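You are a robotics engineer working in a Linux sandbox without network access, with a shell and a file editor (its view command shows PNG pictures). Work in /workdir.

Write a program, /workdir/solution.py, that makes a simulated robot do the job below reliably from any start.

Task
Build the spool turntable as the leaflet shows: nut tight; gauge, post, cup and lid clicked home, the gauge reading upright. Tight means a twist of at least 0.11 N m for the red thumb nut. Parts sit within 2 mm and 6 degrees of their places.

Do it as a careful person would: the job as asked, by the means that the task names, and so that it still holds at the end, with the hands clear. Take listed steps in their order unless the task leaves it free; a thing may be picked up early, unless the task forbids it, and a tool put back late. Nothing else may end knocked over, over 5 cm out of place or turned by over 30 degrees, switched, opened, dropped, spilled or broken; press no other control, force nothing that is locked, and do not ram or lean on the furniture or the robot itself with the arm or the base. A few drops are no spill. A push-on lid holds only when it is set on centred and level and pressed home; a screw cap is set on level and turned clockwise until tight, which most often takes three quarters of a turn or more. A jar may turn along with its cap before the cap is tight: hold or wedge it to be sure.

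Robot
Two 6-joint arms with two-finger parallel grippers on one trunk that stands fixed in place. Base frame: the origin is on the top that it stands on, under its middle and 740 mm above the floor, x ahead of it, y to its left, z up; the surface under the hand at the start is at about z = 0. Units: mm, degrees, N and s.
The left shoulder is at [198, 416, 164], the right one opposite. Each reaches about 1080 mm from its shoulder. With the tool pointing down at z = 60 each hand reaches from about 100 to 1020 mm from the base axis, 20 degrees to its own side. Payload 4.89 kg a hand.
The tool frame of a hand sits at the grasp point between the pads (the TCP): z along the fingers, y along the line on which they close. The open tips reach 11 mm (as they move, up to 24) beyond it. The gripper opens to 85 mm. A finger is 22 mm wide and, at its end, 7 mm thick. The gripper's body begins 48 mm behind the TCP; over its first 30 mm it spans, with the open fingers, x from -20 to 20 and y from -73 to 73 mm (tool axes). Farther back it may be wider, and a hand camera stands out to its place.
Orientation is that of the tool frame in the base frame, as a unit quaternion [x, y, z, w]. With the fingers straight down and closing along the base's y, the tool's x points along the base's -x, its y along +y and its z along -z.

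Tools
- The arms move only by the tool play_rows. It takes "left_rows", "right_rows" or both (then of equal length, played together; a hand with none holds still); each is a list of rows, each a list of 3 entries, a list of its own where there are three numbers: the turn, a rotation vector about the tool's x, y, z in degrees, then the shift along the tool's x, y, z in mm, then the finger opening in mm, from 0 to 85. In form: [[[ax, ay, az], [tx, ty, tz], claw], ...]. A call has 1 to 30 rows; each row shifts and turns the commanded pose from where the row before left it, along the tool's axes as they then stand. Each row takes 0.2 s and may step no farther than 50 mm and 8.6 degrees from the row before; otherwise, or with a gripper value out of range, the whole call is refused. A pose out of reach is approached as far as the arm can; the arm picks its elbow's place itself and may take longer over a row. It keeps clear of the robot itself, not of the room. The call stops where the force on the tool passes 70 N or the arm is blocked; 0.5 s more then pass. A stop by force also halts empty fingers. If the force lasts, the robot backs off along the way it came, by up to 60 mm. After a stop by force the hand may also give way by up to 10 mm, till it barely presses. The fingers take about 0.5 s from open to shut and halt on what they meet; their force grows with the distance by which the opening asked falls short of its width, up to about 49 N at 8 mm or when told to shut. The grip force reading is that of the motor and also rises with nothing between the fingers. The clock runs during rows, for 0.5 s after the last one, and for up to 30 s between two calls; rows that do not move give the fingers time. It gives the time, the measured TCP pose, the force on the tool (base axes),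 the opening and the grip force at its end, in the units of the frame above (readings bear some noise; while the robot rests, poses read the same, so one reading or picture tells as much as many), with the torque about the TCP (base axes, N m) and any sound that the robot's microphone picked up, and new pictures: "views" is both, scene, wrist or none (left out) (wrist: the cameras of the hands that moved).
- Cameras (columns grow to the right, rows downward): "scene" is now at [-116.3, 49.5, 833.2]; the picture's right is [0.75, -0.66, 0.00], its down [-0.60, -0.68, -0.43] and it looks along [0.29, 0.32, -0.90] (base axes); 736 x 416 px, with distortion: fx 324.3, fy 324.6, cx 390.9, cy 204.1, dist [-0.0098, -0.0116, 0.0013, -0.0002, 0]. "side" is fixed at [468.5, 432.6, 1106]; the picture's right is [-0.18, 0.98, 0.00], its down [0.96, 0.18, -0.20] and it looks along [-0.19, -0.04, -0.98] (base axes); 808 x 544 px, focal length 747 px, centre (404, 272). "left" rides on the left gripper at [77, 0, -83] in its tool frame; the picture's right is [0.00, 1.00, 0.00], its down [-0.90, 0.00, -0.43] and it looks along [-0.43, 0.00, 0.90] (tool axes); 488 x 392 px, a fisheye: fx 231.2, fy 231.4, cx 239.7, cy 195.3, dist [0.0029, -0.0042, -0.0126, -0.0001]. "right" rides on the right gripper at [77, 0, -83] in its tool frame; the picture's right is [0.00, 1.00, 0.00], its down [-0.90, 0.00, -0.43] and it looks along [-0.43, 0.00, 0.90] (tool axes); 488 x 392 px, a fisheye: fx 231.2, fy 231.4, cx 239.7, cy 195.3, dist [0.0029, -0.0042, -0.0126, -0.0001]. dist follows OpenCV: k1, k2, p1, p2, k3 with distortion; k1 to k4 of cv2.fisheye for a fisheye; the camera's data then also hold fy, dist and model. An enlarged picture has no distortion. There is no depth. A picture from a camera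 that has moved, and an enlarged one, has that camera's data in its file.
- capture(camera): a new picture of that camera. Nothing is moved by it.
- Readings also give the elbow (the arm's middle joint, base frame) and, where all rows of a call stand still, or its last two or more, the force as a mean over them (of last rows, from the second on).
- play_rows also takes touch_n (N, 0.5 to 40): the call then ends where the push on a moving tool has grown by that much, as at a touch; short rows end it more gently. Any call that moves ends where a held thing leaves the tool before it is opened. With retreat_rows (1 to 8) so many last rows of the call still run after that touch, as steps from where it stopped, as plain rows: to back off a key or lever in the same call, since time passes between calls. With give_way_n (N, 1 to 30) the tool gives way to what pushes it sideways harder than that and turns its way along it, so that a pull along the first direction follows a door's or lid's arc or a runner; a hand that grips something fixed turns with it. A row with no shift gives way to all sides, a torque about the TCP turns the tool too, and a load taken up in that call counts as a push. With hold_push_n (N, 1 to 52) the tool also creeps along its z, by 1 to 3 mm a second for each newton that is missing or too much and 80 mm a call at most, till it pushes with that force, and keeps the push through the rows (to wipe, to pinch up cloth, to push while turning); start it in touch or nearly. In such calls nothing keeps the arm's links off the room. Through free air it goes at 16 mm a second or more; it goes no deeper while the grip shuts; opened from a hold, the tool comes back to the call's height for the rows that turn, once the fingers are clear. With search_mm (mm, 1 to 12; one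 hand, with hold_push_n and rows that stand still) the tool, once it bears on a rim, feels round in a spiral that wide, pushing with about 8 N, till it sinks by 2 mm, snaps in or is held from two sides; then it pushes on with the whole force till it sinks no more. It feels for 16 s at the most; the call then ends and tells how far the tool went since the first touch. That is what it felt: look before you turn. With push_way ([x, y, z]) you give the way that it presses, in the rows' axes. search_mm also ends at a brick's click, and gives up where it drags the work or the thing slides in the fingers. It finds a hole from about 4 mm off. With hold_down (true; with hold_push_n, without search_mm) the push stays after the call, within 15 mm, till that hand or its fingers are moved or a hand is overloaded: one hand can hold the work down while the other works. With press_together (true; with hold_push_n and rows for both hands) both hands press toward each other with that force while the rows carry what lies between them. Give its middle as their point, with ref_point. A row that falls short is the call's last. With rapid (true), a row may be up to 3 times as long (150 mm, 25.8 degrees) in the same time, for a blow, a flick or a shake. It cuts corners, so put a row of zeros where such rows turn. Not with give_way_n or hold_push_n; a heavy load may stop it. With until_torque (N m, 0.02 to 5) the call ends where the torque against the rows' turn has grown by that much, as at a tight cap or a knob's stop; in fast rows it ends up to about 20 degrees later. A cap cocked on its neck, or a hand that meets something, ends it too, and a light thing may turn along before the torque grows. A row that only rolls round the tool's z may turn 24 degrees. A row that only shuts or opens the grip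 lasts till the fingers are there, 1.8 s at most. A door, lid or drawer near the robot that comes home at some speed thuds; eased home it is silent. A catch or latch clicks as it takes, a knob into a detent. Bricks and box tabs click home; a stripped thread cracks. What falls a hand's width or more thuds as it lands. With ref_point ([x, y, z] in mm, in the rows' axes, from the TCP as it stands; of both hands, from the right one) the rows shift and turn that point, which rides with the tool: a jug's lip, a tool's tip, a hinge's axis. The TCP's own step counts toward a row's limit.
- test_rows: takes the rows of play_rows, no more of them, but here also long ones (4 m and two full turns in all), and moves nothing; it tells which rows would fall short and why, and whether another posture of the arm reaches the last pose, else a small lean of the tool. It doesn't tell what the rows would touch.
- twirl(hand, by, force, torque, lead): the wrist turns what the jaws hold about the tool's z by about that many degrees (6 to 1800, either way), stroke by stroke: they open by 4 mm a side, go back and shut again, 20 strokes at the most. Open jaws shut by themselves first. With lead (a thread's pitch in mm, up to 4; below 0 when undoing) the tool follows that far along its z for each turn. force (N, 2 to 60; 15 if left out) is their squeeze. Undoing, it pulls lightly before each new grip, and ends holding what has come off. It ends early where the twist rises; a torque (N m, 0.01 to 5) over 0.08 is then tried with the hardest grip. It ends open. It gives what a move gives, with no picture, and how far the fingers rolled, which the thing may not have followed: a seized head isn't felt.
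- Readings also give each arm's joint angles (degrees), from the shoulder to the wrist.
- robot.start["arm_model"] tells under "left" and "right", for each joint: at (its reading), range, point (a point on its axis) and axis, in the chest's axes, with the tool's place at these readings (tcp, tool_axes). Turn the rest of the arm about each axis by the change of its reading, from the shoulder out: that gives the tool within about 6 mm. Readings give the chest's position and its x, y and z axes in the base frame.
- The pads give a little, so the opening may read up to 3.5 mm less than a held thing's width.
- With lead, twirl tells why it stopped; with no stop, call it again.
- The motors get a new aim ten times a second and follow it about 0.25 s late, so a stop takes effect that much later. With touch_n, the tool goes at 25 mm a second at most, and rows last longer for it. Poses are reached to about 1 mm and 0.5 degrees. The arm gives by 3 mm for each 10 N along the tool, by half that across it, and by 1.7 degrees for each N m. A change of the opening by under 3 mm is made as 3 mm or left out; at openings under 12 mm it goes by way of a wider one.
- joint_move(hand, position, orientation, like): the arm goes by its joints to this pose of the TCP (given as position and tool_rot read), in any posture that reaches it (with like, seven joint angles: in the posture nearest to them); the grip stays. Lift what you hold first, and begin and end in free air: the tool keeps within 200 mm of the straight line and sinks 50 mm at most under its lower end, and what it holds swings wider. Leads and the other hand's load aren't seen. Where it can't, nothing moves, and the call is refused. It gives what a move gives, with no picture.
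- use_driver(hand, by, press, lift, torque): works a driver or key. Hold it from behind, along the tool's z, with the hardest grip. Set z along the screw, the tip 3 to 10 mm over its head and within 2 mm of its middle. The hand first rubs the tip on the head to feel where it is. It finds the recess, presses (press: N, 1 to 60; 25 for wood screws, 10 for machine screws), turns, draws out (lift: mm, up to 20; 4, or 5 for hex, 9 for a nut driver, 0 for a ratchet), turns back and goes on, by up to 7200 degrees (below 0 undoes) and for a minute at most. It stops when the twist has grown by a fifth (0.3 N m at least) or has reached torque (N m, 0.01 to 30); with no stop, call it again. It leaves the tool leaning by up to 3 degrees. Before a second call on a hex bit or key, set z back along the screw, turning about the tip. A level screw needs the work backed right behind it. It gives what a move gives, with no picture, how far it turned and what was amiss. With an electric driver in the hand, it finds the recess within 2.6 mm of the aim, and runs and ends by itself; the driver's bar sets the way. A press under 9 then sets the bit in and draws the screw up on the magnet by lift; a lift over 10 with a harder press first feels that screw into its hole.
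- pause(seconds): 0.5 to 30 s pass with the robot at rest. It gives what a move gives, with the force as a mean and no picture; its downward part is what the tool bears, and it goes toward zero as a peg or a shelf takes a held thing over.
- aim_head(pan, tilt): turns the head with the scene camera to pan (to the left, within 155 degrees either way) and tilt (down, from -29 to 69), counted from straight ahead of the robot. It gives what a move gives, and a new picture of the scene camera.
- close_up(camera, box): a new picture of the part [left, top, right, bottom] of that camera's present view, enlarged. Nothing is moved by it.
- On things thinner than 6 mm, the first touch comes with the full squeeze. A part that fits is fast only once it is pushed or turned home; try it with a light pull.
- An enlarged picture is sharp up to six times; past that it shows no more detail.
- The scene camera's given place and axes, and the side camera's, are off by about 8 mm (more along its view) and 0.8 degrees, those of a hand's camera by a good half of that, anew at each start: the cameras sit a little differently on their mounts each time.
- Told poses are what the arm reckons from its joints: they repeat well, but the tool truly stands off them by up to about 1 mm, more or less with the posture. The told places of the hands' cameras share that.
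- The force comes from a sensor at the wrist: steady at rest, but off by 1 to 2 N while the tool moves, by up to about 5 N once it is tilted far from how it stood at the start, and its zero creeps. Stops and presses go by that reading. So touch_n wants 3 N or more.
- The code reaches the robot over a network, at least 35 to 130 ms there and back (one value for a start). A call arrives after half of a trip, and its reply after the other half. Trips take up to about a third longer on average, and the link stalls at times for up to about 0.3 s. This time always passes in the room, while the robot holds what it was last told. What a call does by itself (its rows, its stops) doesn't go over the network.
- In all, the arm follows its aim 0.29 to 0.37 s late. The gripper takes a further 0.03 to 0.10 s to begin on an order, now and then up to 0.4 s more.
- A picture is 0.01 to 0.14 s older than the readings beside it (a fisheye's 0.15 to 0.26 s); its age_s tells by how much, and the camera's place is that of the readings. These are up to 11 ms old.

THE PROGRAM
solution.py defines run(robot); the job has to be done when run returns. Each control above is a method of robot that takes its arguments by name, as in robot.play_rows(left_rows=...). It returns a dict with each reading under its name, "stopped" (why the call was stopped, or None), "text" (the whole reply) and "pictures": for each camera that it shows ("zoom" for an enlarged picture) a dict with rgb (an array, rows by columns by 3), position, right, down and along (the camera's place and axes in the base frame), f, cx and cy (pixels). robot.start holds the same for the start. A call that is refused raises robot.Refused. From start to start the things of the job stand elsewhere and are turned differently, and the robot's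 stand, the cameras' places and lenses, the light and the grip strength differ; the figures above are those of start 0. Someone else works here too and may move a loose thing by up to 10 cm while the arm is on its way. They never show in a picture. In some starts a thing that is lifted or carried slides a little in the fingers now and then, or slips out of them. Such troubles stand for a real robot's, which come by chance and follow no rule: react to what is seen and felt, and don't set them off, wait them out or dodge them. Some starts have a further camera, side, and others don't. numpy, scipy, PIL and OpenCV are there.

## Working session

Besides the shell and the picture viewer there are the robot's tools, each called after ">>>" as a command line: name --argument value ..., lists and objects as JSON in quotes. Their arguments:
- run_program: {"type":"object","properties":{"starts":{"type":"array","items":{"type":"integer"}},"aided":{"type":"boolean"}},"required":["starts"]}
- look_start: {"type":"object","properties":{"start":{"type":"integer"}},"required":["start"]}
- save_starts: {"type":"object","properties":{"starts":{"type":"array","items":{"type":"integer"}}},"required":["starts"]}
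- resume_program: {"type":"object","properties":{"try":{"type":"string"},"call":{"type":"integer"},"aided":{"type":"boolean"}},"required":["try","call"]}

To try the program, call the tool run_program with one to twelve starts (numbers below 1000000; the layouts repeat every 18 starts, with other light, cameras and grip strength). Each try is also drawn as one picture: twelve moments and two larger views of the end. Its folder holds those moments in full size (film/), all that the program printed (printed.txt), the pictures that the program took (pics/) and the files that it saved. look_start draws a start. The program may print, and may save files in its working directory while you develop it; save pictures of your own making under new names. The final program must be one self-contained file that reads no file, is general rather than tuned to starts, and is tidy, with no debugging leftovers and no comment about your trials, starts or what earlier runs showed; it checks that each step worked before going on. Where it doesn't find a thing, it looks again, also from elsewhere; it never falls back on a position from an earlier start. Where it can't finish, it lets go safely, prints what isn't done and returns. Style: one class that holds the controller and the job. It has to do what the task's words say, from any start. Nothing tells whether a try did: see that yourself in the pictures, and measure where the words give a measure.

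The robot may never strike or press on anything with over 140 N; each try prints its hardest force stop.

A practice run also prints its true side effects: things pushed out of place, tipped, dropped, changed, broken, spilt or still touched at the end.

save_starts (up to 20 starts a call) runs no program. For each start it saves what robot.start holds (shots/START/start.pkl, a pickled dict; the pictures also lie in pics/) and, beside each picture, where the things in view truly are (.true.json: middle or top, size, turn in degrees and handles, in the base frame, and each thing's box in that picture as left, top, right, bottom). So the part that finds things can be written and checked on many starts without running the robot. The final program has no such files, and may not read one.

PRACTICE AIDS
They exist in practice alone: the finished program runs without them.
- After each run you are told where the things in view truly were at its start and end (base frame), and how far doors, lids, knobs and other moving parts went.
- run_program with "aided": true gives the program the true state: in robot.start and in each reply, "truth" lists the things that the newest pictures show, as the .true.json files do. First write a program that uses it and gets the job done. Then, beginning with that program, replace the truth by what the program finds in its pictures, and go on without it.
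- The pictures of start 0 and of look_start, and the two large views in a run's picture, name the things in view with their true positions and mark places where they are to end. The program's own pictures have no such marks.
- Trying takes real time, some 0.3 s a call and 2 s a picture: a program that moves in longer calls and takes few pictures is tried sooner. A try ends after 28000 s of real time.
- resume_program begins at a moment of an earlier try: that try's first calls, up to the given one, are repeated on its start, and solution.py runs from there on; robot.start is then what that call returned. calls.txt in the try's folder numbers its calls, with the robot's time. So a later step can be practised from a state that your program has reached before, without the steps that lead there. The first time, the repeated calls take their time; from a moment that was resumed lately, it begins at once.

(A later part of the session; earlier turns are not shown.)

```bash
cd /workdir; ls; ls dev; wc -l dev/p*.py; cat dev/build.sh; cat dev/cases.py
```

```text
__pycache__
dev
dev_bak1
dev_bak2
dev_bak3
dev_bak4
dev_bak5
dev_bak6
dev_bak7
pics
runs
shots
solution.py
start0
balls.py
base.py
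build.sh
cal.py
cal2.py
cal3.py
cal4.py
cal5.py
cases.py
chk.py
dims.py
ed.py
feat_t.py
final.py
final_044.py
g.py
geo.py
gl_t.py
gl_t2.py
gl_t3.py
h.py
lay.py
lf.py
lf2.py
lg.py
map_f.py
map_t.py
meas.py
mo_t.py
mont.py
mv.py
off.py
p1_geometry.py
p2_core.py
p3_find.py
p4_job.py
patch_t.py
pl.py
rc.py
rc2.py
resume.py
rt_t.py
shine_t.py
si_t.py
sol.py
str_t.py
sv.py
t_cal.py
t_drop.py
t_drop2.py
t_drop3.py
t_ghost.py
t_map.py
t_nut.py
t_rec.py
t_run.py
t_spool.py
t_survey.py
tr.py
tt_t.py
tu_t.py
vw.py
   675 dev/p1_geometry.py
   333 dev/p2_core.py
   377 dev/p3_find.py
   653 dev/p4_job.py
    21 dev/patch_t.py
    16 dev/pl.py
  2075 total
#!/bin/bash
# usage: build.sh [tail files]
cd /workdir/dev; cat p[0-9]_*.py > /workdir/dev/sol.py; cat sol.py "$@" > /workdir/solution.py; python3 -m py_compile /workdir/solution.py
from off import *
def case(run,t,kind,pos,ax):
    V=load(run+'*'); d=min(V,key=lambda v:abs(v['t']-t)); b=snap(run+'*',0); b.things=world(d)
    rot=Rotation.align_vectors([np.array(ax,float)],[UP])[0].as_matrix(); p=thing(kind,np.array(pos,float),rot); b.things.append(p); b.tried=[]
    return b,p
def cases():
    yield case('053_start119',248,'pod',[146.24,525.96,15.66],[-0.99,0.14,0.02])
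    yield case('053_start117',259,'pod',[231.09,489.19,25.8],[0.08,-1,0])
    yield case('053_start125',690,'gauge',np.array([221.3,409.13,23.27])+17.2*np.array([0.46,-0.09,-0.89]),[-0.46,0.09,0.89])
    yield case('052_start119',365,'pod',[197.28,447.55,26.1],[0.19,0.98,0])
```

```bash
cd /workdir/dev; cat p4_job.py
```

```text
    # ----------------------------------------------------------------------- planning

    def effort(self, hand, pos, rot, opening, rise, ignore=()):
        """How awkward it is to come straight down to a pose: infinite if it is out of
        reach or the hand would touch something, else more the less room there is."""
        rolls = [wrist_roll(hand, pos + height * UP, rot) for height in (0, rise)]
        if None in rolls:
            return np.inf
        points = hand_points(opening)
        rooms = self.room(points @ rot.T + [[pos], [pos + 9 * UP]], ignore)
        exact, raised = (rooms - CLEARANCE * (points[:, 2] < -32)).min(1)
        if min(exact, raised) < 0.4:
            return np.inf
        return (20 / min(raised, 10) + abs(rolls[0]) / 90 + abs(pitch_of(rot)) / 15
                + 2 * (not well_in_reach(hand, pos, rot)) + self.misgiving(hand, pos, rot))

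    def mounted(self, kind):
        return next((item for item in self.group(self.known("base")) if item.kind == kind), None)

    def loose(self, kind):
        """The part of this kind that is to be mounted next."""
        base = self.known("base")
        parts = [item for item in self.things if item.kind == kind and item.on is not base]
        return min(parts, key=lambda item: np.linalg.norm(item.pos - base.pos))

    def goal(self, step):
        """Where the foot of a step's part is to end."""
        support = self.mounted(step.support)
        return np.array([*(support.pos + support.rot @ (*step.site, 0))[:2], step.seat])

    def on_site(self, step, part):
        """Whether a part stands in a step's site, though maybe not quite down."""
        miss = part.pos - self.goal(step)
        askew = wrap(heading(part.rot) - heading(self.known("base").rot), part.shape.repeat or 1)
        return (hypot(*miss[:2]) < 3 and -8 < miss[2] < max(step.entry - step.seat - 3, 4)
                and tilt_of(part.rot) < 6 and abs(askew) < 4.5)

    def seat_pose(self, step, grip, yaw, pitch):
        """The tool's pose when a part, held in this grip, is on its seat at this yaw.
        The pitch is free for a ball alone."""
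        if step.kind != "ball":
            rot = self.known("base").rot @ turn([0, 0, yaw]) @ grip.rot.T
            return self.goal(step) - rot @ grip.pos, rot
        rot = stance(yaw, pitch)
        pos = self.goal(step) + BALL_RADIUS * UP - rot @ (grip.pos + BALL_RADIUS * grip.rot[:, 2])
        lowest = (hand_points(2 * BALL_RADIUS) @ rot[2]).min() + pos[2]
        return pos + max(0, step.entry + 1.5 - lowest) * UP, rot

    def seating(self, step, grip):
        """The effort of seating a part held in this grip, and the best yaw and pitch for it."""
        form, options = grip.part.shape, []
        for facing in product(range(0, 360, form.repeat or 15), PITCHES if step.kind == "ball" else [0]):
            pos, rot = self.seat_pose(step, grip, *facing)
            lookout = pos + turn([0, 0, heading(rot)]) @ (form.reach + 30, 0, step.hover - step.seat)
            effort = self.effort(step.hand, pos, rot, form.grip[0] + RELEASE,
                                 step.hover - step.seat, [grip.part])
            options.append((effort + 1.5 * (not well_in_reach(step.hand, lookout, rot)), facing))
        return min(options)

    def seatable(self, step, shift=np.zeros(3)):
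        """Whether the step's hand could seat its part, were the base shifted by so much."""
        subjects, part = self.group(self.known("base")), thing(step.kind, np.zeros(3))
        move_together(subjects, shift, np.eye(3))
        possible = any(self.seating(step, grip_on(step.hand, part, *grip_pose(part, yaw, pitch)))[0] < np.inf
                       for pitch in PITCHES[:3] for yaw in range(0, part.shape.repeat or 1, 30))
        move_together(subjects, -shift, np.eye(3))
        return possible

    def plan(self, step, part):
        """The yaw and pitch at which a part is most easily both picked up and seated;
        None if it doesn't stand upright or there is no such grip."""
        if tilt_of(part.rot) > 1:
            return None
        best, least, rise = None, np.inf, headroom(part)
        for pitch in (0,) if step.kind == "nut" else PITCHES:
            seatings = {}
            for yaw in range(0, 360, 15):
                pos, rot = grip_pose(part, yaw, pitch)
                effort = self.effort(step.hand, pos, rot, part.shape.grip[0] + APPROACH, rise, [part])
                effort += abs(pitch) * (part.kind in ("ball", "spool"))
                if effort < least:
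                    key = yaw % (part.shape.repeat or 15)
                    if key not in seatings:
                        seatings[key] = self.seating(step, grip_on(step.hand, part, pos, rot))[0]
                    if effort + seatings[key] < least:
                        best, least = (yaw, pitch), effort + seatings[key]
        self.note('plan', step.kind, best, float(least))
        return best

    def workplace(self, steps):
        """The easiest shift of the base that brings the next steps, and if possible all, in
        reach; and the loose parts that are in its way."""
        base = self.known("base")
        rim = np.vstack([line((*first, 2), (*second, 2), 8)[0] for first, second in
                         zip(BASE_CORNERS, np.roll(BASE_CORNERS, 1, 0))]) @ base.rot.T + base.pos
        others = [item for item in self.things if item is not base and item.on is not base]
        best, least = None, np.inf
        for x, y in sorted(product(range(-120, 121, 8), repeat=2), key=np.linalg.norm):
            shift, cost = np.array([x, y, 0.0]), hypot(x, y)
            if cost < least and all(in_reach(step, base.pos + shift, base.rot, 14) for step in run_of(steps)):
                spaces = [gaps(item, rim + np.linspace(0, shift, 8)[:, None]).min(1) for item in others]
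                struck = [space.min() < min(3, space[0] - 1) for space in spaces]
                cramp = max(20 - space[-1] for space, hit in zip(spaces, struck) if not hit)
                cost += 150 * sum(struck) + 1.5 * max(0, cramp)
                cost += 50 * (not all(in_reach(step, base.pos + shift, base.rot, 14) for step in steps))
                if (cost < least and all(item.shape.grip for item in compress(others, struck))
                        and self.seatable(steps[0], shift) and self.seatable(steps[0], 0.6 * shift)):
                    best, least = (shift, list(compress(others, struck))), cost
        if best is None:
            raise LookupError("there is no free place for the base within reach")
        return best

    def resting_poses(self, step, grip):
        """Tool poses that stand a held part on a free place, near where it was taken from,
        at which the step's hand can take it again."""
        part, tray = grip.part, self.known("tray")
        if part.kind == "ball":
            places = np.c_[TRAY_SEATS, np.full(len(TRAY_SEATS), tray.shape.plate.top)] @ tray.rot.T + tray.pos
        else:
            places = FREE_PLACES
        others = [item for item in self.things
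                  if item is not part and (item is not tray or part.kind != "ball")]
        berths = {} if part.kind == "ball" else {"leaflet": 20, "base": 50, "mast": 60, "column": 90}
        space = np.min([gaps(item, places + 4 * UP) - berths.get(item.kind, 0)
                        for item in others], axis=0) - part.shape.reach
        costs = np.linalg.norm(places - grip.origin, axis=1) + 6 * (40 - space).clip(0)
        pitch, opening = resting_pitch(grip)[0], grip.width + RELEASE
        points = np.vstack([skin(part.shape) @ grip.rot.T + grip.pos, hand_points(opening) + [0, 0, 1]])
        height = -(points @ stance(0, pitch)[2]).min()
        for place in places[[k for k in np.argsort(costs) if space[k] > 4]]:
            poses = [(place - rot @ grip.pos * [1, 1, 0] + height * UP, rot)
                     for rot in (stance(yaw, pitch) for yaw in range(0, 360, 30))]
            efforts = [self.effort(grip.hand, pos + UP, rot, opening, TALLEST, [part])
                       + np.linalg.norm(turn_between(self.aim[grip.hand][1], rot)) / 90 for pos, rot in poses]
            if min(efforts) < np.inf and in_reach(step, place - np.r_[step.where, step.seat], np.eye(3)):
                yield poses[np.argmin(efforts)]

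    # ----------------------------------------------------------------------- checking

    def close_look(self, hand, item, margin):
        """An enlarged picture that takes in a part and a margin round it."""
        return self.look(hand, middle_of(item), hypot(item.shape.reach, item.shape.top / 2) + margin)

    def sight(self, hand, part, shift, least):
        """Matches a standing part, with the tray if that carries it, in a close picture.
        Returns whether it is there."""
        subjects = self.group(part.on or part)
        before = subjects[0].pos, subjects[0].rot
        view = self.close_look(hand, part, shift + 4)
        score = self.fit_on_table(view, subjects, shift)
        there = score > (0.2 if part.kind == "ball" else least) and (not part.on or gleams(view, part))
        self.note('sight', part.kind, score, there, subjects[0].pos - before[0], heading(part.rot))
        if not there:
            move_together(subjects, before[0] - subjects[0].pos, before[1] @ subjects[0].rot.T)
        return there

    def screened(self, hand, part):
        """Whether other things hide much of a part from the hand's camera."""
        pos, rot = self.pose(hand)
        rim = ring(part.pos, part.shape.reach + 2, middle_of(part)[2], 4)[0]
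        hidden = [behind(item, rim, pos + rot @ CAMERA_AT) for item in self.things if item is not part]
        return np.any(hidden, axis=0).mean() > 0.2

    def sight_base(self, view, shift=4, swing=2, support="base"):
        """Matches the base with all that is on it, or one support that it carries.
        Returns whether that is where it was thought to be, give or take a little."""
        subjects = self.group(self.mounted(support))
        before = subjects[0].pos, subjects[0].rot
        score = self.fit_on_table(view, subjects, shift, swing)
        self.note('base' if view.dist is not None else 'support', score, (subjects[0].pos - before[0]) @ view.rot, subjects[0].pos, heading(subjects[0].rot))
        if score < 0.22:
            move_together(subjects, before[0] - subjects[0].pos, before[1] @ subjects[0].rot.T)
        return score >= 0.22

    def locate_base(self, hand):
        """Goes to where the whole base is in plain view and finds just where it stands."""
        for _ in range(3):
            base = self.known("base")
            self.bring_in(hand)
            self.face(hand, base.pos + 40 * UP, 0, -15, 110)
            if self.sight_base(self.look(hand), 10, 5):
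                return
            self.find_again(hand, base)
        raise LookupError("the base cannot be made out")

    def steady(self):
        """Whether the held part lies in the fingers as it did at the first such look.
        A small slide is measured and allowed for; a ball finds its pocket anyway."""
        grip, part = self.held, self.follow_hand()
        if part.kind == "ball":
            return True
        view = self.close_look(grip.hand, part, 8)
        if part.marks is None:
            part.marks = marks_on(view, part)
            grip.score = self.agreement(view, [part])
            self.note('marks', len(part.marks[0]), grip.score)
            return True
        still = self.agreement(view, [part])
        ways = np.zeros((3, 6))
        ways[0, :3], ways[1, :3], ways[2, 3:] = view.rot[:, 0], view.rot[:, 2], view.rot[:, 1]
        moved = self.match([view], [part], ways, (3, 3, 6))
        seen = grip_on(grip.hand, part, view.pos, view.rot)
        self.note('in hand', still / grip.score, moved / grip.score, seen.pos - grip.pos, turn_between(grip.rot.T, seen.rot.T)[1], self.state[grip.hand + '_width'])
        if moved > max(0.75 * grip.score, still + 0.07):
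            self.note('SLID')
            grip.pos, grip.rot = seen.pos, seen.rot
            return True
        self.follow_hand()
        return still > 0.45 * grip.score

    def check_grip(self):
        if not self.steady():
            raise RuntimeError(f"the {self.held.part.kind} has slid in the fingers")

    def seen_on_site(self, hand, step, part):
        """Whether a close picture shows a part on the site where it was put."""
        view, before = self.close_look(hand, part, 8), (part.pos, part.rot)
        if part.kind == "ball":
            self.note('placed', gleams(view, part), self.agreement(view, [part]), shine(view, part.pos[None] + 8 * UP))
            return gleams(view, part)
        ways, spans = (IN_SPACE_TURNING, (2, 2, 3, 6)) if part.shape.repeat else (IN_SPACE, (2, 2, 3))
        score = self.match([view], [part], ways, spans)
        there = score > 0.33 and self.on_site(step, part)
        self.note('placed', score, there, (part.pos - before[0]) @ view.rot, wrap(heading(part.rot) - heading(before[1])))
        part.pos, part.rot = before
        return there

    def inspect(self, hand):
        """Looks whether the parts that merely rest in their sites are still there, as far as
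        they are uncovered. The step of one that is not counts as undone again."""
        self.locate_base(hand)
        view = self.look(hand)
        for step in self.steps:
            part = step.part
            if part and part.kind in ("pod", "ball", "felt"):
                rim = ring(part.pos, part.shape.reach, part.pos[2] + part.shape.top, 8)[0]
                if self.in_sight(view, rim, [part]).all() and not self.seen_on_site(hand, step, part):
                    part.on = step.part = None

    # ----------------------------------------------------------------------- handling

    def come_down(self, hand, pos, rot, height, point):
        """Lowers the tool to a pose, or until it touches something.
        From `height` on, a point of the tool keeps exactly over its place."""
        target = pos + rot @ point
        stopped = self.play(hand, [(pos + height * UP, rot)], pace=4, rest=3, touch_n=6)
        here, axes = self.pose(hand)
        miss = (target - here - axes @ point) * [1, 1, 0]
        if not stopped and np.linalg.norm(miss) > 0.4:
            pos = pos + miss
            stopped = self.play(hand, [(pos + height * UP, rot)], rest=3)
        if not stopped:
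            self.play(hand, [(pos, rot)], pace=3, rest=2, touch_n=5)

    def press(self, hand, force, bottom, **options):
        """Pushes straight down with a force until something clicks or the tool sinks no more.
        If it gets below the height `bottom`, the fingers are merely sliding."""
        for _ in range(5):
            before, clicked = self.pose(hand)[0][2], self.clicked
            down = -self.aim[hand][1][2]
            self.play(hand, [], rest=8, hold_push_n=force, push_way=down.tolist(), **options)
            self.aim[hand] = self.pose(hand)
< truncated lines 264-357 >
...asp(step.hand, part, *grip_pose(part, *facing))
        if part.kind != "ball" and not self.sight(step.hand, part, 2.5, 0.25) and part.kind == "felt":
            raise RuntimeError("the felt is not between the fingers")
        part.on, self.held = None, grip_on(step.hand, part, *self.pose(step.hand))
        self.vain_picks = 0
        self.check_grip()
        self.draw_out()

    def take_aim(self, step):
        """Carries the part to just short of its site, measures where that is and goes on
        to hover over it. Returns the tool's pose with the part on its seat."""
        hand, grip = step.hand, self.held
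        effort, facing = self.seating(step, grip)
        if effort == np.inf:
            raise LookupError(f"no way to seat the {step.kind}")
        pos, rot = self.seat_pose(step, grip, *facing)
        lift, reach = (step.hover - step.seat) * UP, grip.part.shape.reach
        points = self.carried_points(hand) @ rot.T
        stops = [pos + lift + turn([0, 0, heading(rot)]) @ (distance, 0, rise)
                 for distance in (reach + 30, reach + 15, 15, 0) for rise in (0, 15, 30)]
        stops = [stop for stop in stops if step.kind != "ball" and well_in_reach(hand, stop, rot)
                 and self.room(points + stop, [grip.part]).min() > LOAD_CLEARANCE]
        self.travel(hand, (stops or [pos + lift])[0], rot, clearance=LOAD_CLEARANCE)
        self.check_grip()
        if not self.sight_base(self.look(hand)):
            raise RuntimeError("the base was moved")
        wide = step.support in DISCS
        view = self.look(hand, self.goal(step) + (step.entry - step.seat) * UP, 60 if wide else 32)
        self.sight_base(view, 3, 4 if step.support == "cage" else 0, step.support)
        pos, rot = self.seat_pose(step, grip, *facing)
        self.travel(hand, pos + lift, rot)
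        self.check_grip()
        return self.seat_pose(step, grip, *facing)

    def insert(self, step):
        """Carries the held part to its site and pushes it down on its seat.
        Returns whether it is surely home."""
        hand, depth = step.hand, step.entry - step.seat
        pos, rot = self.take_aim(step)

        def to_go():
            return self.follow_hand().pos[2] - step.seat

        self.come_down(hand, pos - 0.5 * UP, rot, depth + 3.5, self.held.pos)
        self.note('lowered', self.state["stopped"], to_go(), np.array(self.state[hand + "_ft_force"]))
        if step.kind == "ball":
            return True
        for options in ({}, {"search_mm": 3}):
            if to_go() > depth - 3:
                self.check_grip()
                self.press(hand, 8, pos[2], **options)
        if to_go() > depth - 3:
            raise RuntimeError(f"the {step.kind} did not go in")
        if step.kind == "nut":
            self.start_thread(hand)
            return False
        for force in () if step.kind == "felt" else (12, 25, 38):
            if (not self.clicked and to_go() > -2) if step.clicks else to_go() > 1.2:
                self.press(hand, force, pos[2])
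        self.note('inserted', to_go(), self.clicked)
        return self.clicked if step.clicks else self.steady() and to_go() <= 1.2

    def start_thread(self, hand):
        """Turns the held nut under a light push until a light pull finds that it has caught."""
        rot = self.aim[hand][1]
        for back in (0, -100, -100):
            pos = self.aim[hand][0]
            self.play(hand, [(pos, rot), (pos, rot @ turn([0, 0, back]))])
            self.play(hand, [(pos, rot), (pos, rot @ turn([0, 0, 100]))],
                      hold_push_n=6, until_torque=NUT_TORQUE)
            pos, axes = self.aim[hand] = self.pose(hand)
            self.play(hand, [(pos + 3.5 * UP, axes)], pace=1, rest=2)
            stopped = self.play(hand, [(pos + 7.5 * UP, axes)], pace=0.5, rest=2, touch_n=3)
            self.note('caught', stopped, self.pose(hand)[0] - pos, np.array(self.state[hand + "_ft_force"]))
            if stopped or self.pose(hand)[0][2] - pos[2] < 2:
                return
        raise RuntimeError("the nut did not catch its thread")

    def tighten(self, hand):
        """Turns the nut between the fingers until the twist rises."""
        for _ in range(5):
            self.call("twirl", hand=hand, by=1080, force=30, torque=NUT_TORQUE, lead=THREAD_PITCH)
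            self.aim[hand] = self.pose(hand)
            self.note('twirl', self.pose(hand)[0], self.state["stopped"])
            if self.state["stopped"]:
                break
        if "rose to the torque" not in (self.state["stopped"] or ""):
            raise RuntimeError("the nut did not come tight")

    def push_home(self, step, part):
        """Presses on a part's top with the fingertips, as hard as need be, and makes sure
        that it has clicked or is down on its seat."""
        hand, rot = step.hand, self.aim[step.hand][1]
        opening = min(85, max(0, 2 * max(part.shape.drums, key=lambda d: d.top).radius - 12))
        self.set_fingers(hand, opening)
        point = np.array([11 * np.clip(pitch_of(rot) / 5, -1, 1), 0, tip_length(opening)])
        pos = part.pos + part.shape.top * UP - rot @ point
        self.glide(hand, [(np.array([*pos[:2], self.aim[hand][0][2]]), rot)], 12)
        self.play(hand, [(pos, rot)], pace=3, rest=2, touch_n=5)
        for force in (36, 52) if step.clicks else (10,) if step.kind in ("nut", "felt") else (10, 36):
            self.press(hand, force, pos[2])
            to_go = self.pose(hand)[0][2] - pos[2]
            home = self.clicked if step.clicks else to_go < 1.5
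            if home or to_go < -3:
                break
        self.note('pushed', self.pose(hand)[0] - pos, self.clicked)
        self.rise(hand, 20)
        if not home:
            raise RuntimeError(f"the {part.kind} is not down on its seat")

    def finish(self, step, part, home):
        """With the fingers round a part on its site: tightens it if it is the nut, lets go
        and makes sure that it is home."""
        base = self.known("base")
        part.pos, part.rot, part.on = self.goal(step), base.rot, base
        if step.kind == "nut":
            self.tighten(step.hand)
            part.pos[2] = NUT_HOME
        self.set_fingers(step.hand, part.shape.grip[0] + RELEASE)
        pos, rot = self.aim[step.hand]
        tips = pos[2] + (hand_points(part.shape.grip[0]) @ rot[2]).min()
        self.rise(step.hand, part.pos[2] + part.shape.top + 16 - tips)
        self.sight_base(self.look(step.hand))
        if not self.seen_on_site(step.hand, step, part) and not (step.clicks and self.clicked):
            raise RuntimeError(f"the {part.kind} is not on its site")
        if not home:
            self.push_home(step, part)
        step.part = part

    # ----------------------------------------------------------------------- recovering

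    def put_down(self, step):
        """Stands the held part on a free place, feeling for the table, and lets go."""
        hand = self.held.hand
        self.rise(hand, 15)
        for pos, rot in islice(self.resting_poses(step, self.held), 12):
            with suppress(LookupError):
                self.travel(hand, pos + 25 * UP, rot, clearance=DOUBTFUL_CLEARANCE)
                self.play(hand, [(pos - 12 * UP, rot)], pace=2, touch_n=4)
                self.note('put down', pos, pitch_of(rot), self.pose(hand)[0] - pos)
                self.let_go()
                return
        raise LookupError(f"there is no free place for the {self.held.part.kind}")

    def withdraw(self, hand):
        """Takes the hand up over all things: straight, or outward if the arm can fold no further."""
        pos, rot = self.aim[hand]
        outward = np.array([pos[0] - 60, pos[1] - 420 * SIDES[hand], 0])
        above = np.array([*pos[:2], TALLEST + 55])
        paths = [[(above + share * outward, rot)] for share in (0, 0.1, 0.25, 0.5)]
        self.glide(hand, next((path for path in paths if self.can_follow(hand, path)), paths[0]), 12)

    def back_off(self, step):
        """Gets the hands empty and clear after a trouble."""
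        if self.held and step.clicks and self.clicked:
            self.let_go()
        if self.held:
            self.put_down(step)
        for hand in SIDES:
            if self.aim[hand][0][2] < TALLEST + 54:
                self.set_fingers(hand, max(self.opening[hand], self.state[hand + "_width"] + RELEASE))
                self.withdraw(hand)

    def take_up(self, step, part):
        """Grips a part that lies awry, or that the step's hand can't take as it stands,
        so that it can be stood up elsewhere."""
        options, rise = [], headroom(part)
        for hand in SIDES:
            rated = []
            for pos, rot in rescue_grips(part):
                effort = self.effort(hand, pos, rot, grip_width(part, rot) + APPROACH, rise, [part])
                if effort < np.inf:
                    poorly = resting_pitch(grip_on(hand, part, pos, rot))[1]
                    rated.append((effort + 20 * poorly + 4 * (hand != step.hand), hand, pos, rot))
            options += sorted(rated, key=lambda each: each[0])[:6]
        for effort, hand, pos, rot in sorted(options, key=lambda each: each[0]):
            with suppress(LookupError):
                self.note('take up', hand, heading(rot), pitch_of(rot), float(effort))
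                self.bring_in(hand)
                self.travel(hand, pos + 35 * UP, rot, grip_width(part, rot) + APPROACH, TALLEST + 25)
                self.grasp(hand, part, pos, rot)
                part.on, self.held = None, grip_on(hand, part, *self.pose(hand))
                return self.draw_out()
        raise LookupError(f"no way to grip the {part.kind}")

    def recover(self, steps, part):
        """After a trouble, finds the part and sees to it that it can be picked up again; if
        picking it keeps failing, it is stood elsewhere. If it is in the site of one of the
        steps already, returns that step."""
        step = steps[0]
        for _ in range(4):
            self.back_off(step)
            part.pos = part.pos - max(0, middle_of(part)[2] - TALLEST + 10) * UP
            self.locate_base(step.hand)
            if step.clicks and self.clicked:
                part.pos, part.rot = self.goal(step), self.known("base").rot
                return step
            if part.on and part.on.kind == "tray":
                self.find_again(step.hand, part.on)
            part.on, middle = None, middle_of(part)
            guesses = [np.array([*middle[:2], self.surface(middle[None])[0][0] + part.shape.top / 2])]
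            if hypot(*(middle - self.goal(step))[:2]) < 35:
                guesses.insert(0, self.goal(step) + part.shape.top / 2 * UP)
            self.hunt(step.hand, part, guesses)
            if part.kind == "ball" and gaps(self.known("tray"), part.pos + 2 * UP) < -1:
                part.on = self.known("tray")
            site = next((each for each in steps if each.kind == part.kind and self.on_site(each, part)), None)
            if site or not tilt_of(part.rot) and not self.seatable(step):
                return site
            for hand in sorted(SIDES, key=lambda name: name != step.hand):
                if self.vain_picks < 3 and self.plan(Record(**{**vars(step), "hand": hand}), part):
                    step.hand = hand
                    return None
            self.vain_picks = 0
            self.take_up(step, part)
        raise RuntimeError(f"the {part.kind} could not be stood up")

    # ----------------------------------------------------------------------- building

    def get_ready(self, steps):
        """Brings in the next step's hand, and the base into its reach."""
        hand, base = steps[0].hand, self.known("base")
        if np.linalg.norm(self.aim[hand][0] - PARKING[hand][0]) < 5 or len(steps) == len(STEPS):
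            self.locate_base(hand)
        reached = all(in_reach(step, base.pos, base.rot) for step in run_of(steps))
        if not (reached and self.seatable(steps[0])):
            self.shift_base(steps)
            self.locate_base(hand)

    def undone(self):
        return [step for step in self.steps if not step.part]

    def mount_next(self):
        """Mounts the part of the first undone step, over and again if need be. A dropped pod
        or ball may land in the site of a later step, or knock an earlier part out of its own."""
        steps = self.undone()
        step, part = steps[0], self.loose(steps[0].kind)
        self.clicked, self.tried = False, []
        for attempt in range(ATTEMPTS):
            try:
                site = self.recover(steps, part) if attempt else None
                resting = site and site.kind in ("ball", "spool") and part.pos[2] < site.seat + 2
                if resting or site and site.clicks and self.clicked:
                    part.pos, part.on, site.part = self.goal(site), self.known("base"), part
                    return
                if site:
                    self.grasp(site.hand, part, *grip_pose(part, *self.hover_over(site, part)))
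                    if site.kind == "nut" and part.pos[2] > site.seat - 1.5:
                        self.start_thread(site.hand)
                    return self.finish(site, part, False)
                if attempt:
                    self.inspect(step.hand)
                    if len(self.undone()) > len(steps):
                        return
                self.get_ready(steps)
                self.pick(step, part)
                home = self.insert(step)
                return self.finish(step, self.let_go(), home)
            except self.troubles as trouble:
                self.note('TROUBLE', trouble)
                if attempt == ATTEMPTS - 1:
                    raise

    def build(self):
        """Mounts all the parts in order, and once more any that has left its site."""
        for _ in range(len(STEPS) + ATTEMPTS):
            self.snap(next(k for k, step in enumerate(self.steps) if not step.part))
            self.mount_next()
            if not self.undone():
                self.inspect(STEPS[-1].hand)
            if not self.undone():
                return

    def run(self):
        """Does the whole job; failing that, leaves the hands empty and says what is left."""
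        try:
            try:
                self.survey()
            except self.troubles as trouble:
                self.note('TROUBLE', trouble)
                self.back_off(STEPS[0])
                self.survey()
            self.build()
        except Exception as trouble:
            self.note('GAVE UP', trouble)
            print(f"Stopped: {trouble}.")
            with suppress(*self.troubles):
                self.back_off((self.undone() or self.steps)[0])
        if self.undone():
            print("Not mounted: " + ", ".join(step.kind for step in self.undone()) + ".")
        for hand in SIDES:
            with suppress(*self.troubles):
                self.park(hand)


def run(robot):
    TurntableBuilder(robot).run()
```

```bash
cd /workdir/dev; sed -n 262,360p p4_job.py
```

```text
            self.play(hand, [], rest=8, hold_push_n=force, push_way=down.tolist(), **options)
            self.aim[hand] = self.pose(hand)
            height = self.aim[hand][0][2]
            self.note('pressed', force, options, before - height, np.array(self.state[hand + "_ft_force"]), self.clicked)
            if options or self.clicked != clicked or before - height < 1 or height < bottom - 2:
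                return

    def rise(self, hand, height):
        pos, rot = self.aim[hand]
        self.glide(hand, [(pos + height * UP, rot)], 12)

    def grasp(self, hand, part, pos, rot):
        """Comes down on a part from just above it and closes the fingers."""
        width = grip_width(part, rot)
        self.tried.append((hand, pos, rot, 2))
        self.glide(hand, [(np.array([*pos[:2], self.aim[hand][0][2] - 6]), rot)])
        if self.play(hand, [(pos, rot)], pace=4, rest=2, touch_n=6):
            raise RuntimeError(f"the fingers met something on their way to the {part.kind}")
        self.set_fingers(hand, width - FELT_PINCH if part.kind == "felt" else 0)
        self.play(hand, [], rest=2)
        self.note('grip', part.kind, self.state[hand + "_width"], self.state[hand + "_gripper_force"], np.array(self.state[hand + "_ft_force"]), self.pose(hand)[0] - pos)
        if not 0.55 * width < self.state[hand + "_width"] < width + 3:
            raise RuntimeError(f"the fingers did not close on the {part.kind}")

    def draw_out(self):
        """Moves the held part a little to the side if anything overhangs it."""
        hand, part = self.held.hand, self.follow_hand()
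        pos, rot = self.aim[hand]
        fingers = hand_points(self.state[hand + "_width"]) @ rot.T + pos + 2 * UP
        points = skin(part.shape) @ part.rot.T + part.pos
        sweep = points[points[:, 2] > middle_of(part)[2]] + np.arange(2, 40, 4)[:, None, None] * UP
        shifts = [np.array([x, y, 0.0]) for x, y in product((0, -7, 7), repeat=2)]
        shifts = [each for each in shifts if not each.any() or self.room(fingers + each, [part]).min() > 0]
        shift = max(shifts, key=lambda each: min(2, self.room(sweep + each, [part]).min()))
        if shift.any():
            self.note('draw out', shift)
            self.play(hand, [(pos + shift + UP, rot)], pace=2, rest=2, touch_n=6)

    def shift_base(self, steps):
        """Slides the base, by its stud or platter, to where the next steps are in reach.
        Loose parts in its way are stood aside first."""
        base, (shift, in_the_way) = self.known("base"), self.workplace(steps)
        for part in in_the_way:
            step = next(step for step in steps if step.kind == part.kind)
            self.hunt(step.hand, part, [middle_of(part)])
            self.take_up(step, part)
            self.back_off(step)
            self.hunt(step.hand, part, [middle_of(part)])

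        def handle():
            return self.mounted("platter") or thing("stud", base.pos + base.rot @ (*STUD, 0))

        opening, options = handle().shape.grip[0] + 20, []
        for hand, yaw, pitch in product(SIDES, range(0, 360, 15), (20, *PITCHES)):
            pos, rot = grip_pose(handle(), yaw, pitch)
            if well_in_reach(hand, pos + shift, rot):
                effort = self.effort(hand, pos, rot, opening, 50, [handle()])
                options.append((effort + 3 * (hand != steps[0].hand), hand, (yaw, pitch)))
        effort, hand, facing = min(options, default=(np.inf, None, None))
        self.note('shift', shift, hand, facing, float(effort))
        if effort == np.inf:
            raise LookupError("the base is out of reach")
        self.locate_base(hand)
        pos, rot = grip_pose(handle(), *facing)
        self.travel(hand, pos + 45 * UP, rot, opening, TALLEST + 25)
        if not self.sight_base(self.look(hand)):
            raise RuntimeError("the base was moved")
        pos, rot = grip_pose(handle(), *facing)
        self.grasp(hand, handle(), pos, rot)
        stopped = self.play(hand, [(pos + shift, rot)], pace=5, rest=2, touch_n=25)
        move_together(self.group(base), (self.pose(hand)[0] - pos) * [1, 1, 0], np.eye(3))
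        self.note('shifted', stopped, np.array(self.state[hand + "_ft_force"]))
        self.set_fingers(hand, opening)
        self.rise(hand, 45)

    def hover_over(self, step, part):
        """Takes the open hand to just above the best grip on a part; returns that grip's
        yaw and pitch."""
        facing, (width, low) = self.plan(step, part), part.shape.grip
        if facing is None:
            raise LookupError(f"no way to grip the {part.kind}")
        pos, rot = grip_pose(part, *facing)
        self.bring_in(step.hand)
        self.travel(step.hand, pos + (part.shape.top - low + 16) * UP, rot, width + APPROACH, TALLEST + 25)
        return facing

    def pick(self, step, part):
        """Grips a standing part and measures how it lies in the hand."""
        self.vain_picks += 1
        for _ in range(3):
            facing, expected = self.hover_over(step, part), heading(part.rot)
            if not self.sight(step.hand, part, 7, 0.38) and not self.screened(step.hand, part):
                raise LookupError(f"the {part.kind} is not where it was")
            if abs(wrap(heading(part.rot) - expected, part.shape.repeat or 1)) < 10:
                break
        self.grasp(step.hand, part, *grip_pose(part, *facing))
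        if part.kind != "ball" and not self.sight(step.hand, part, 2.5, 0.25) and part.kind == "felt":
            raise RuntimeError("the felt is not between the fingers")
        part.on, self.held = None, grip_on(step.hand, part, *self.pose(step.hand))
```

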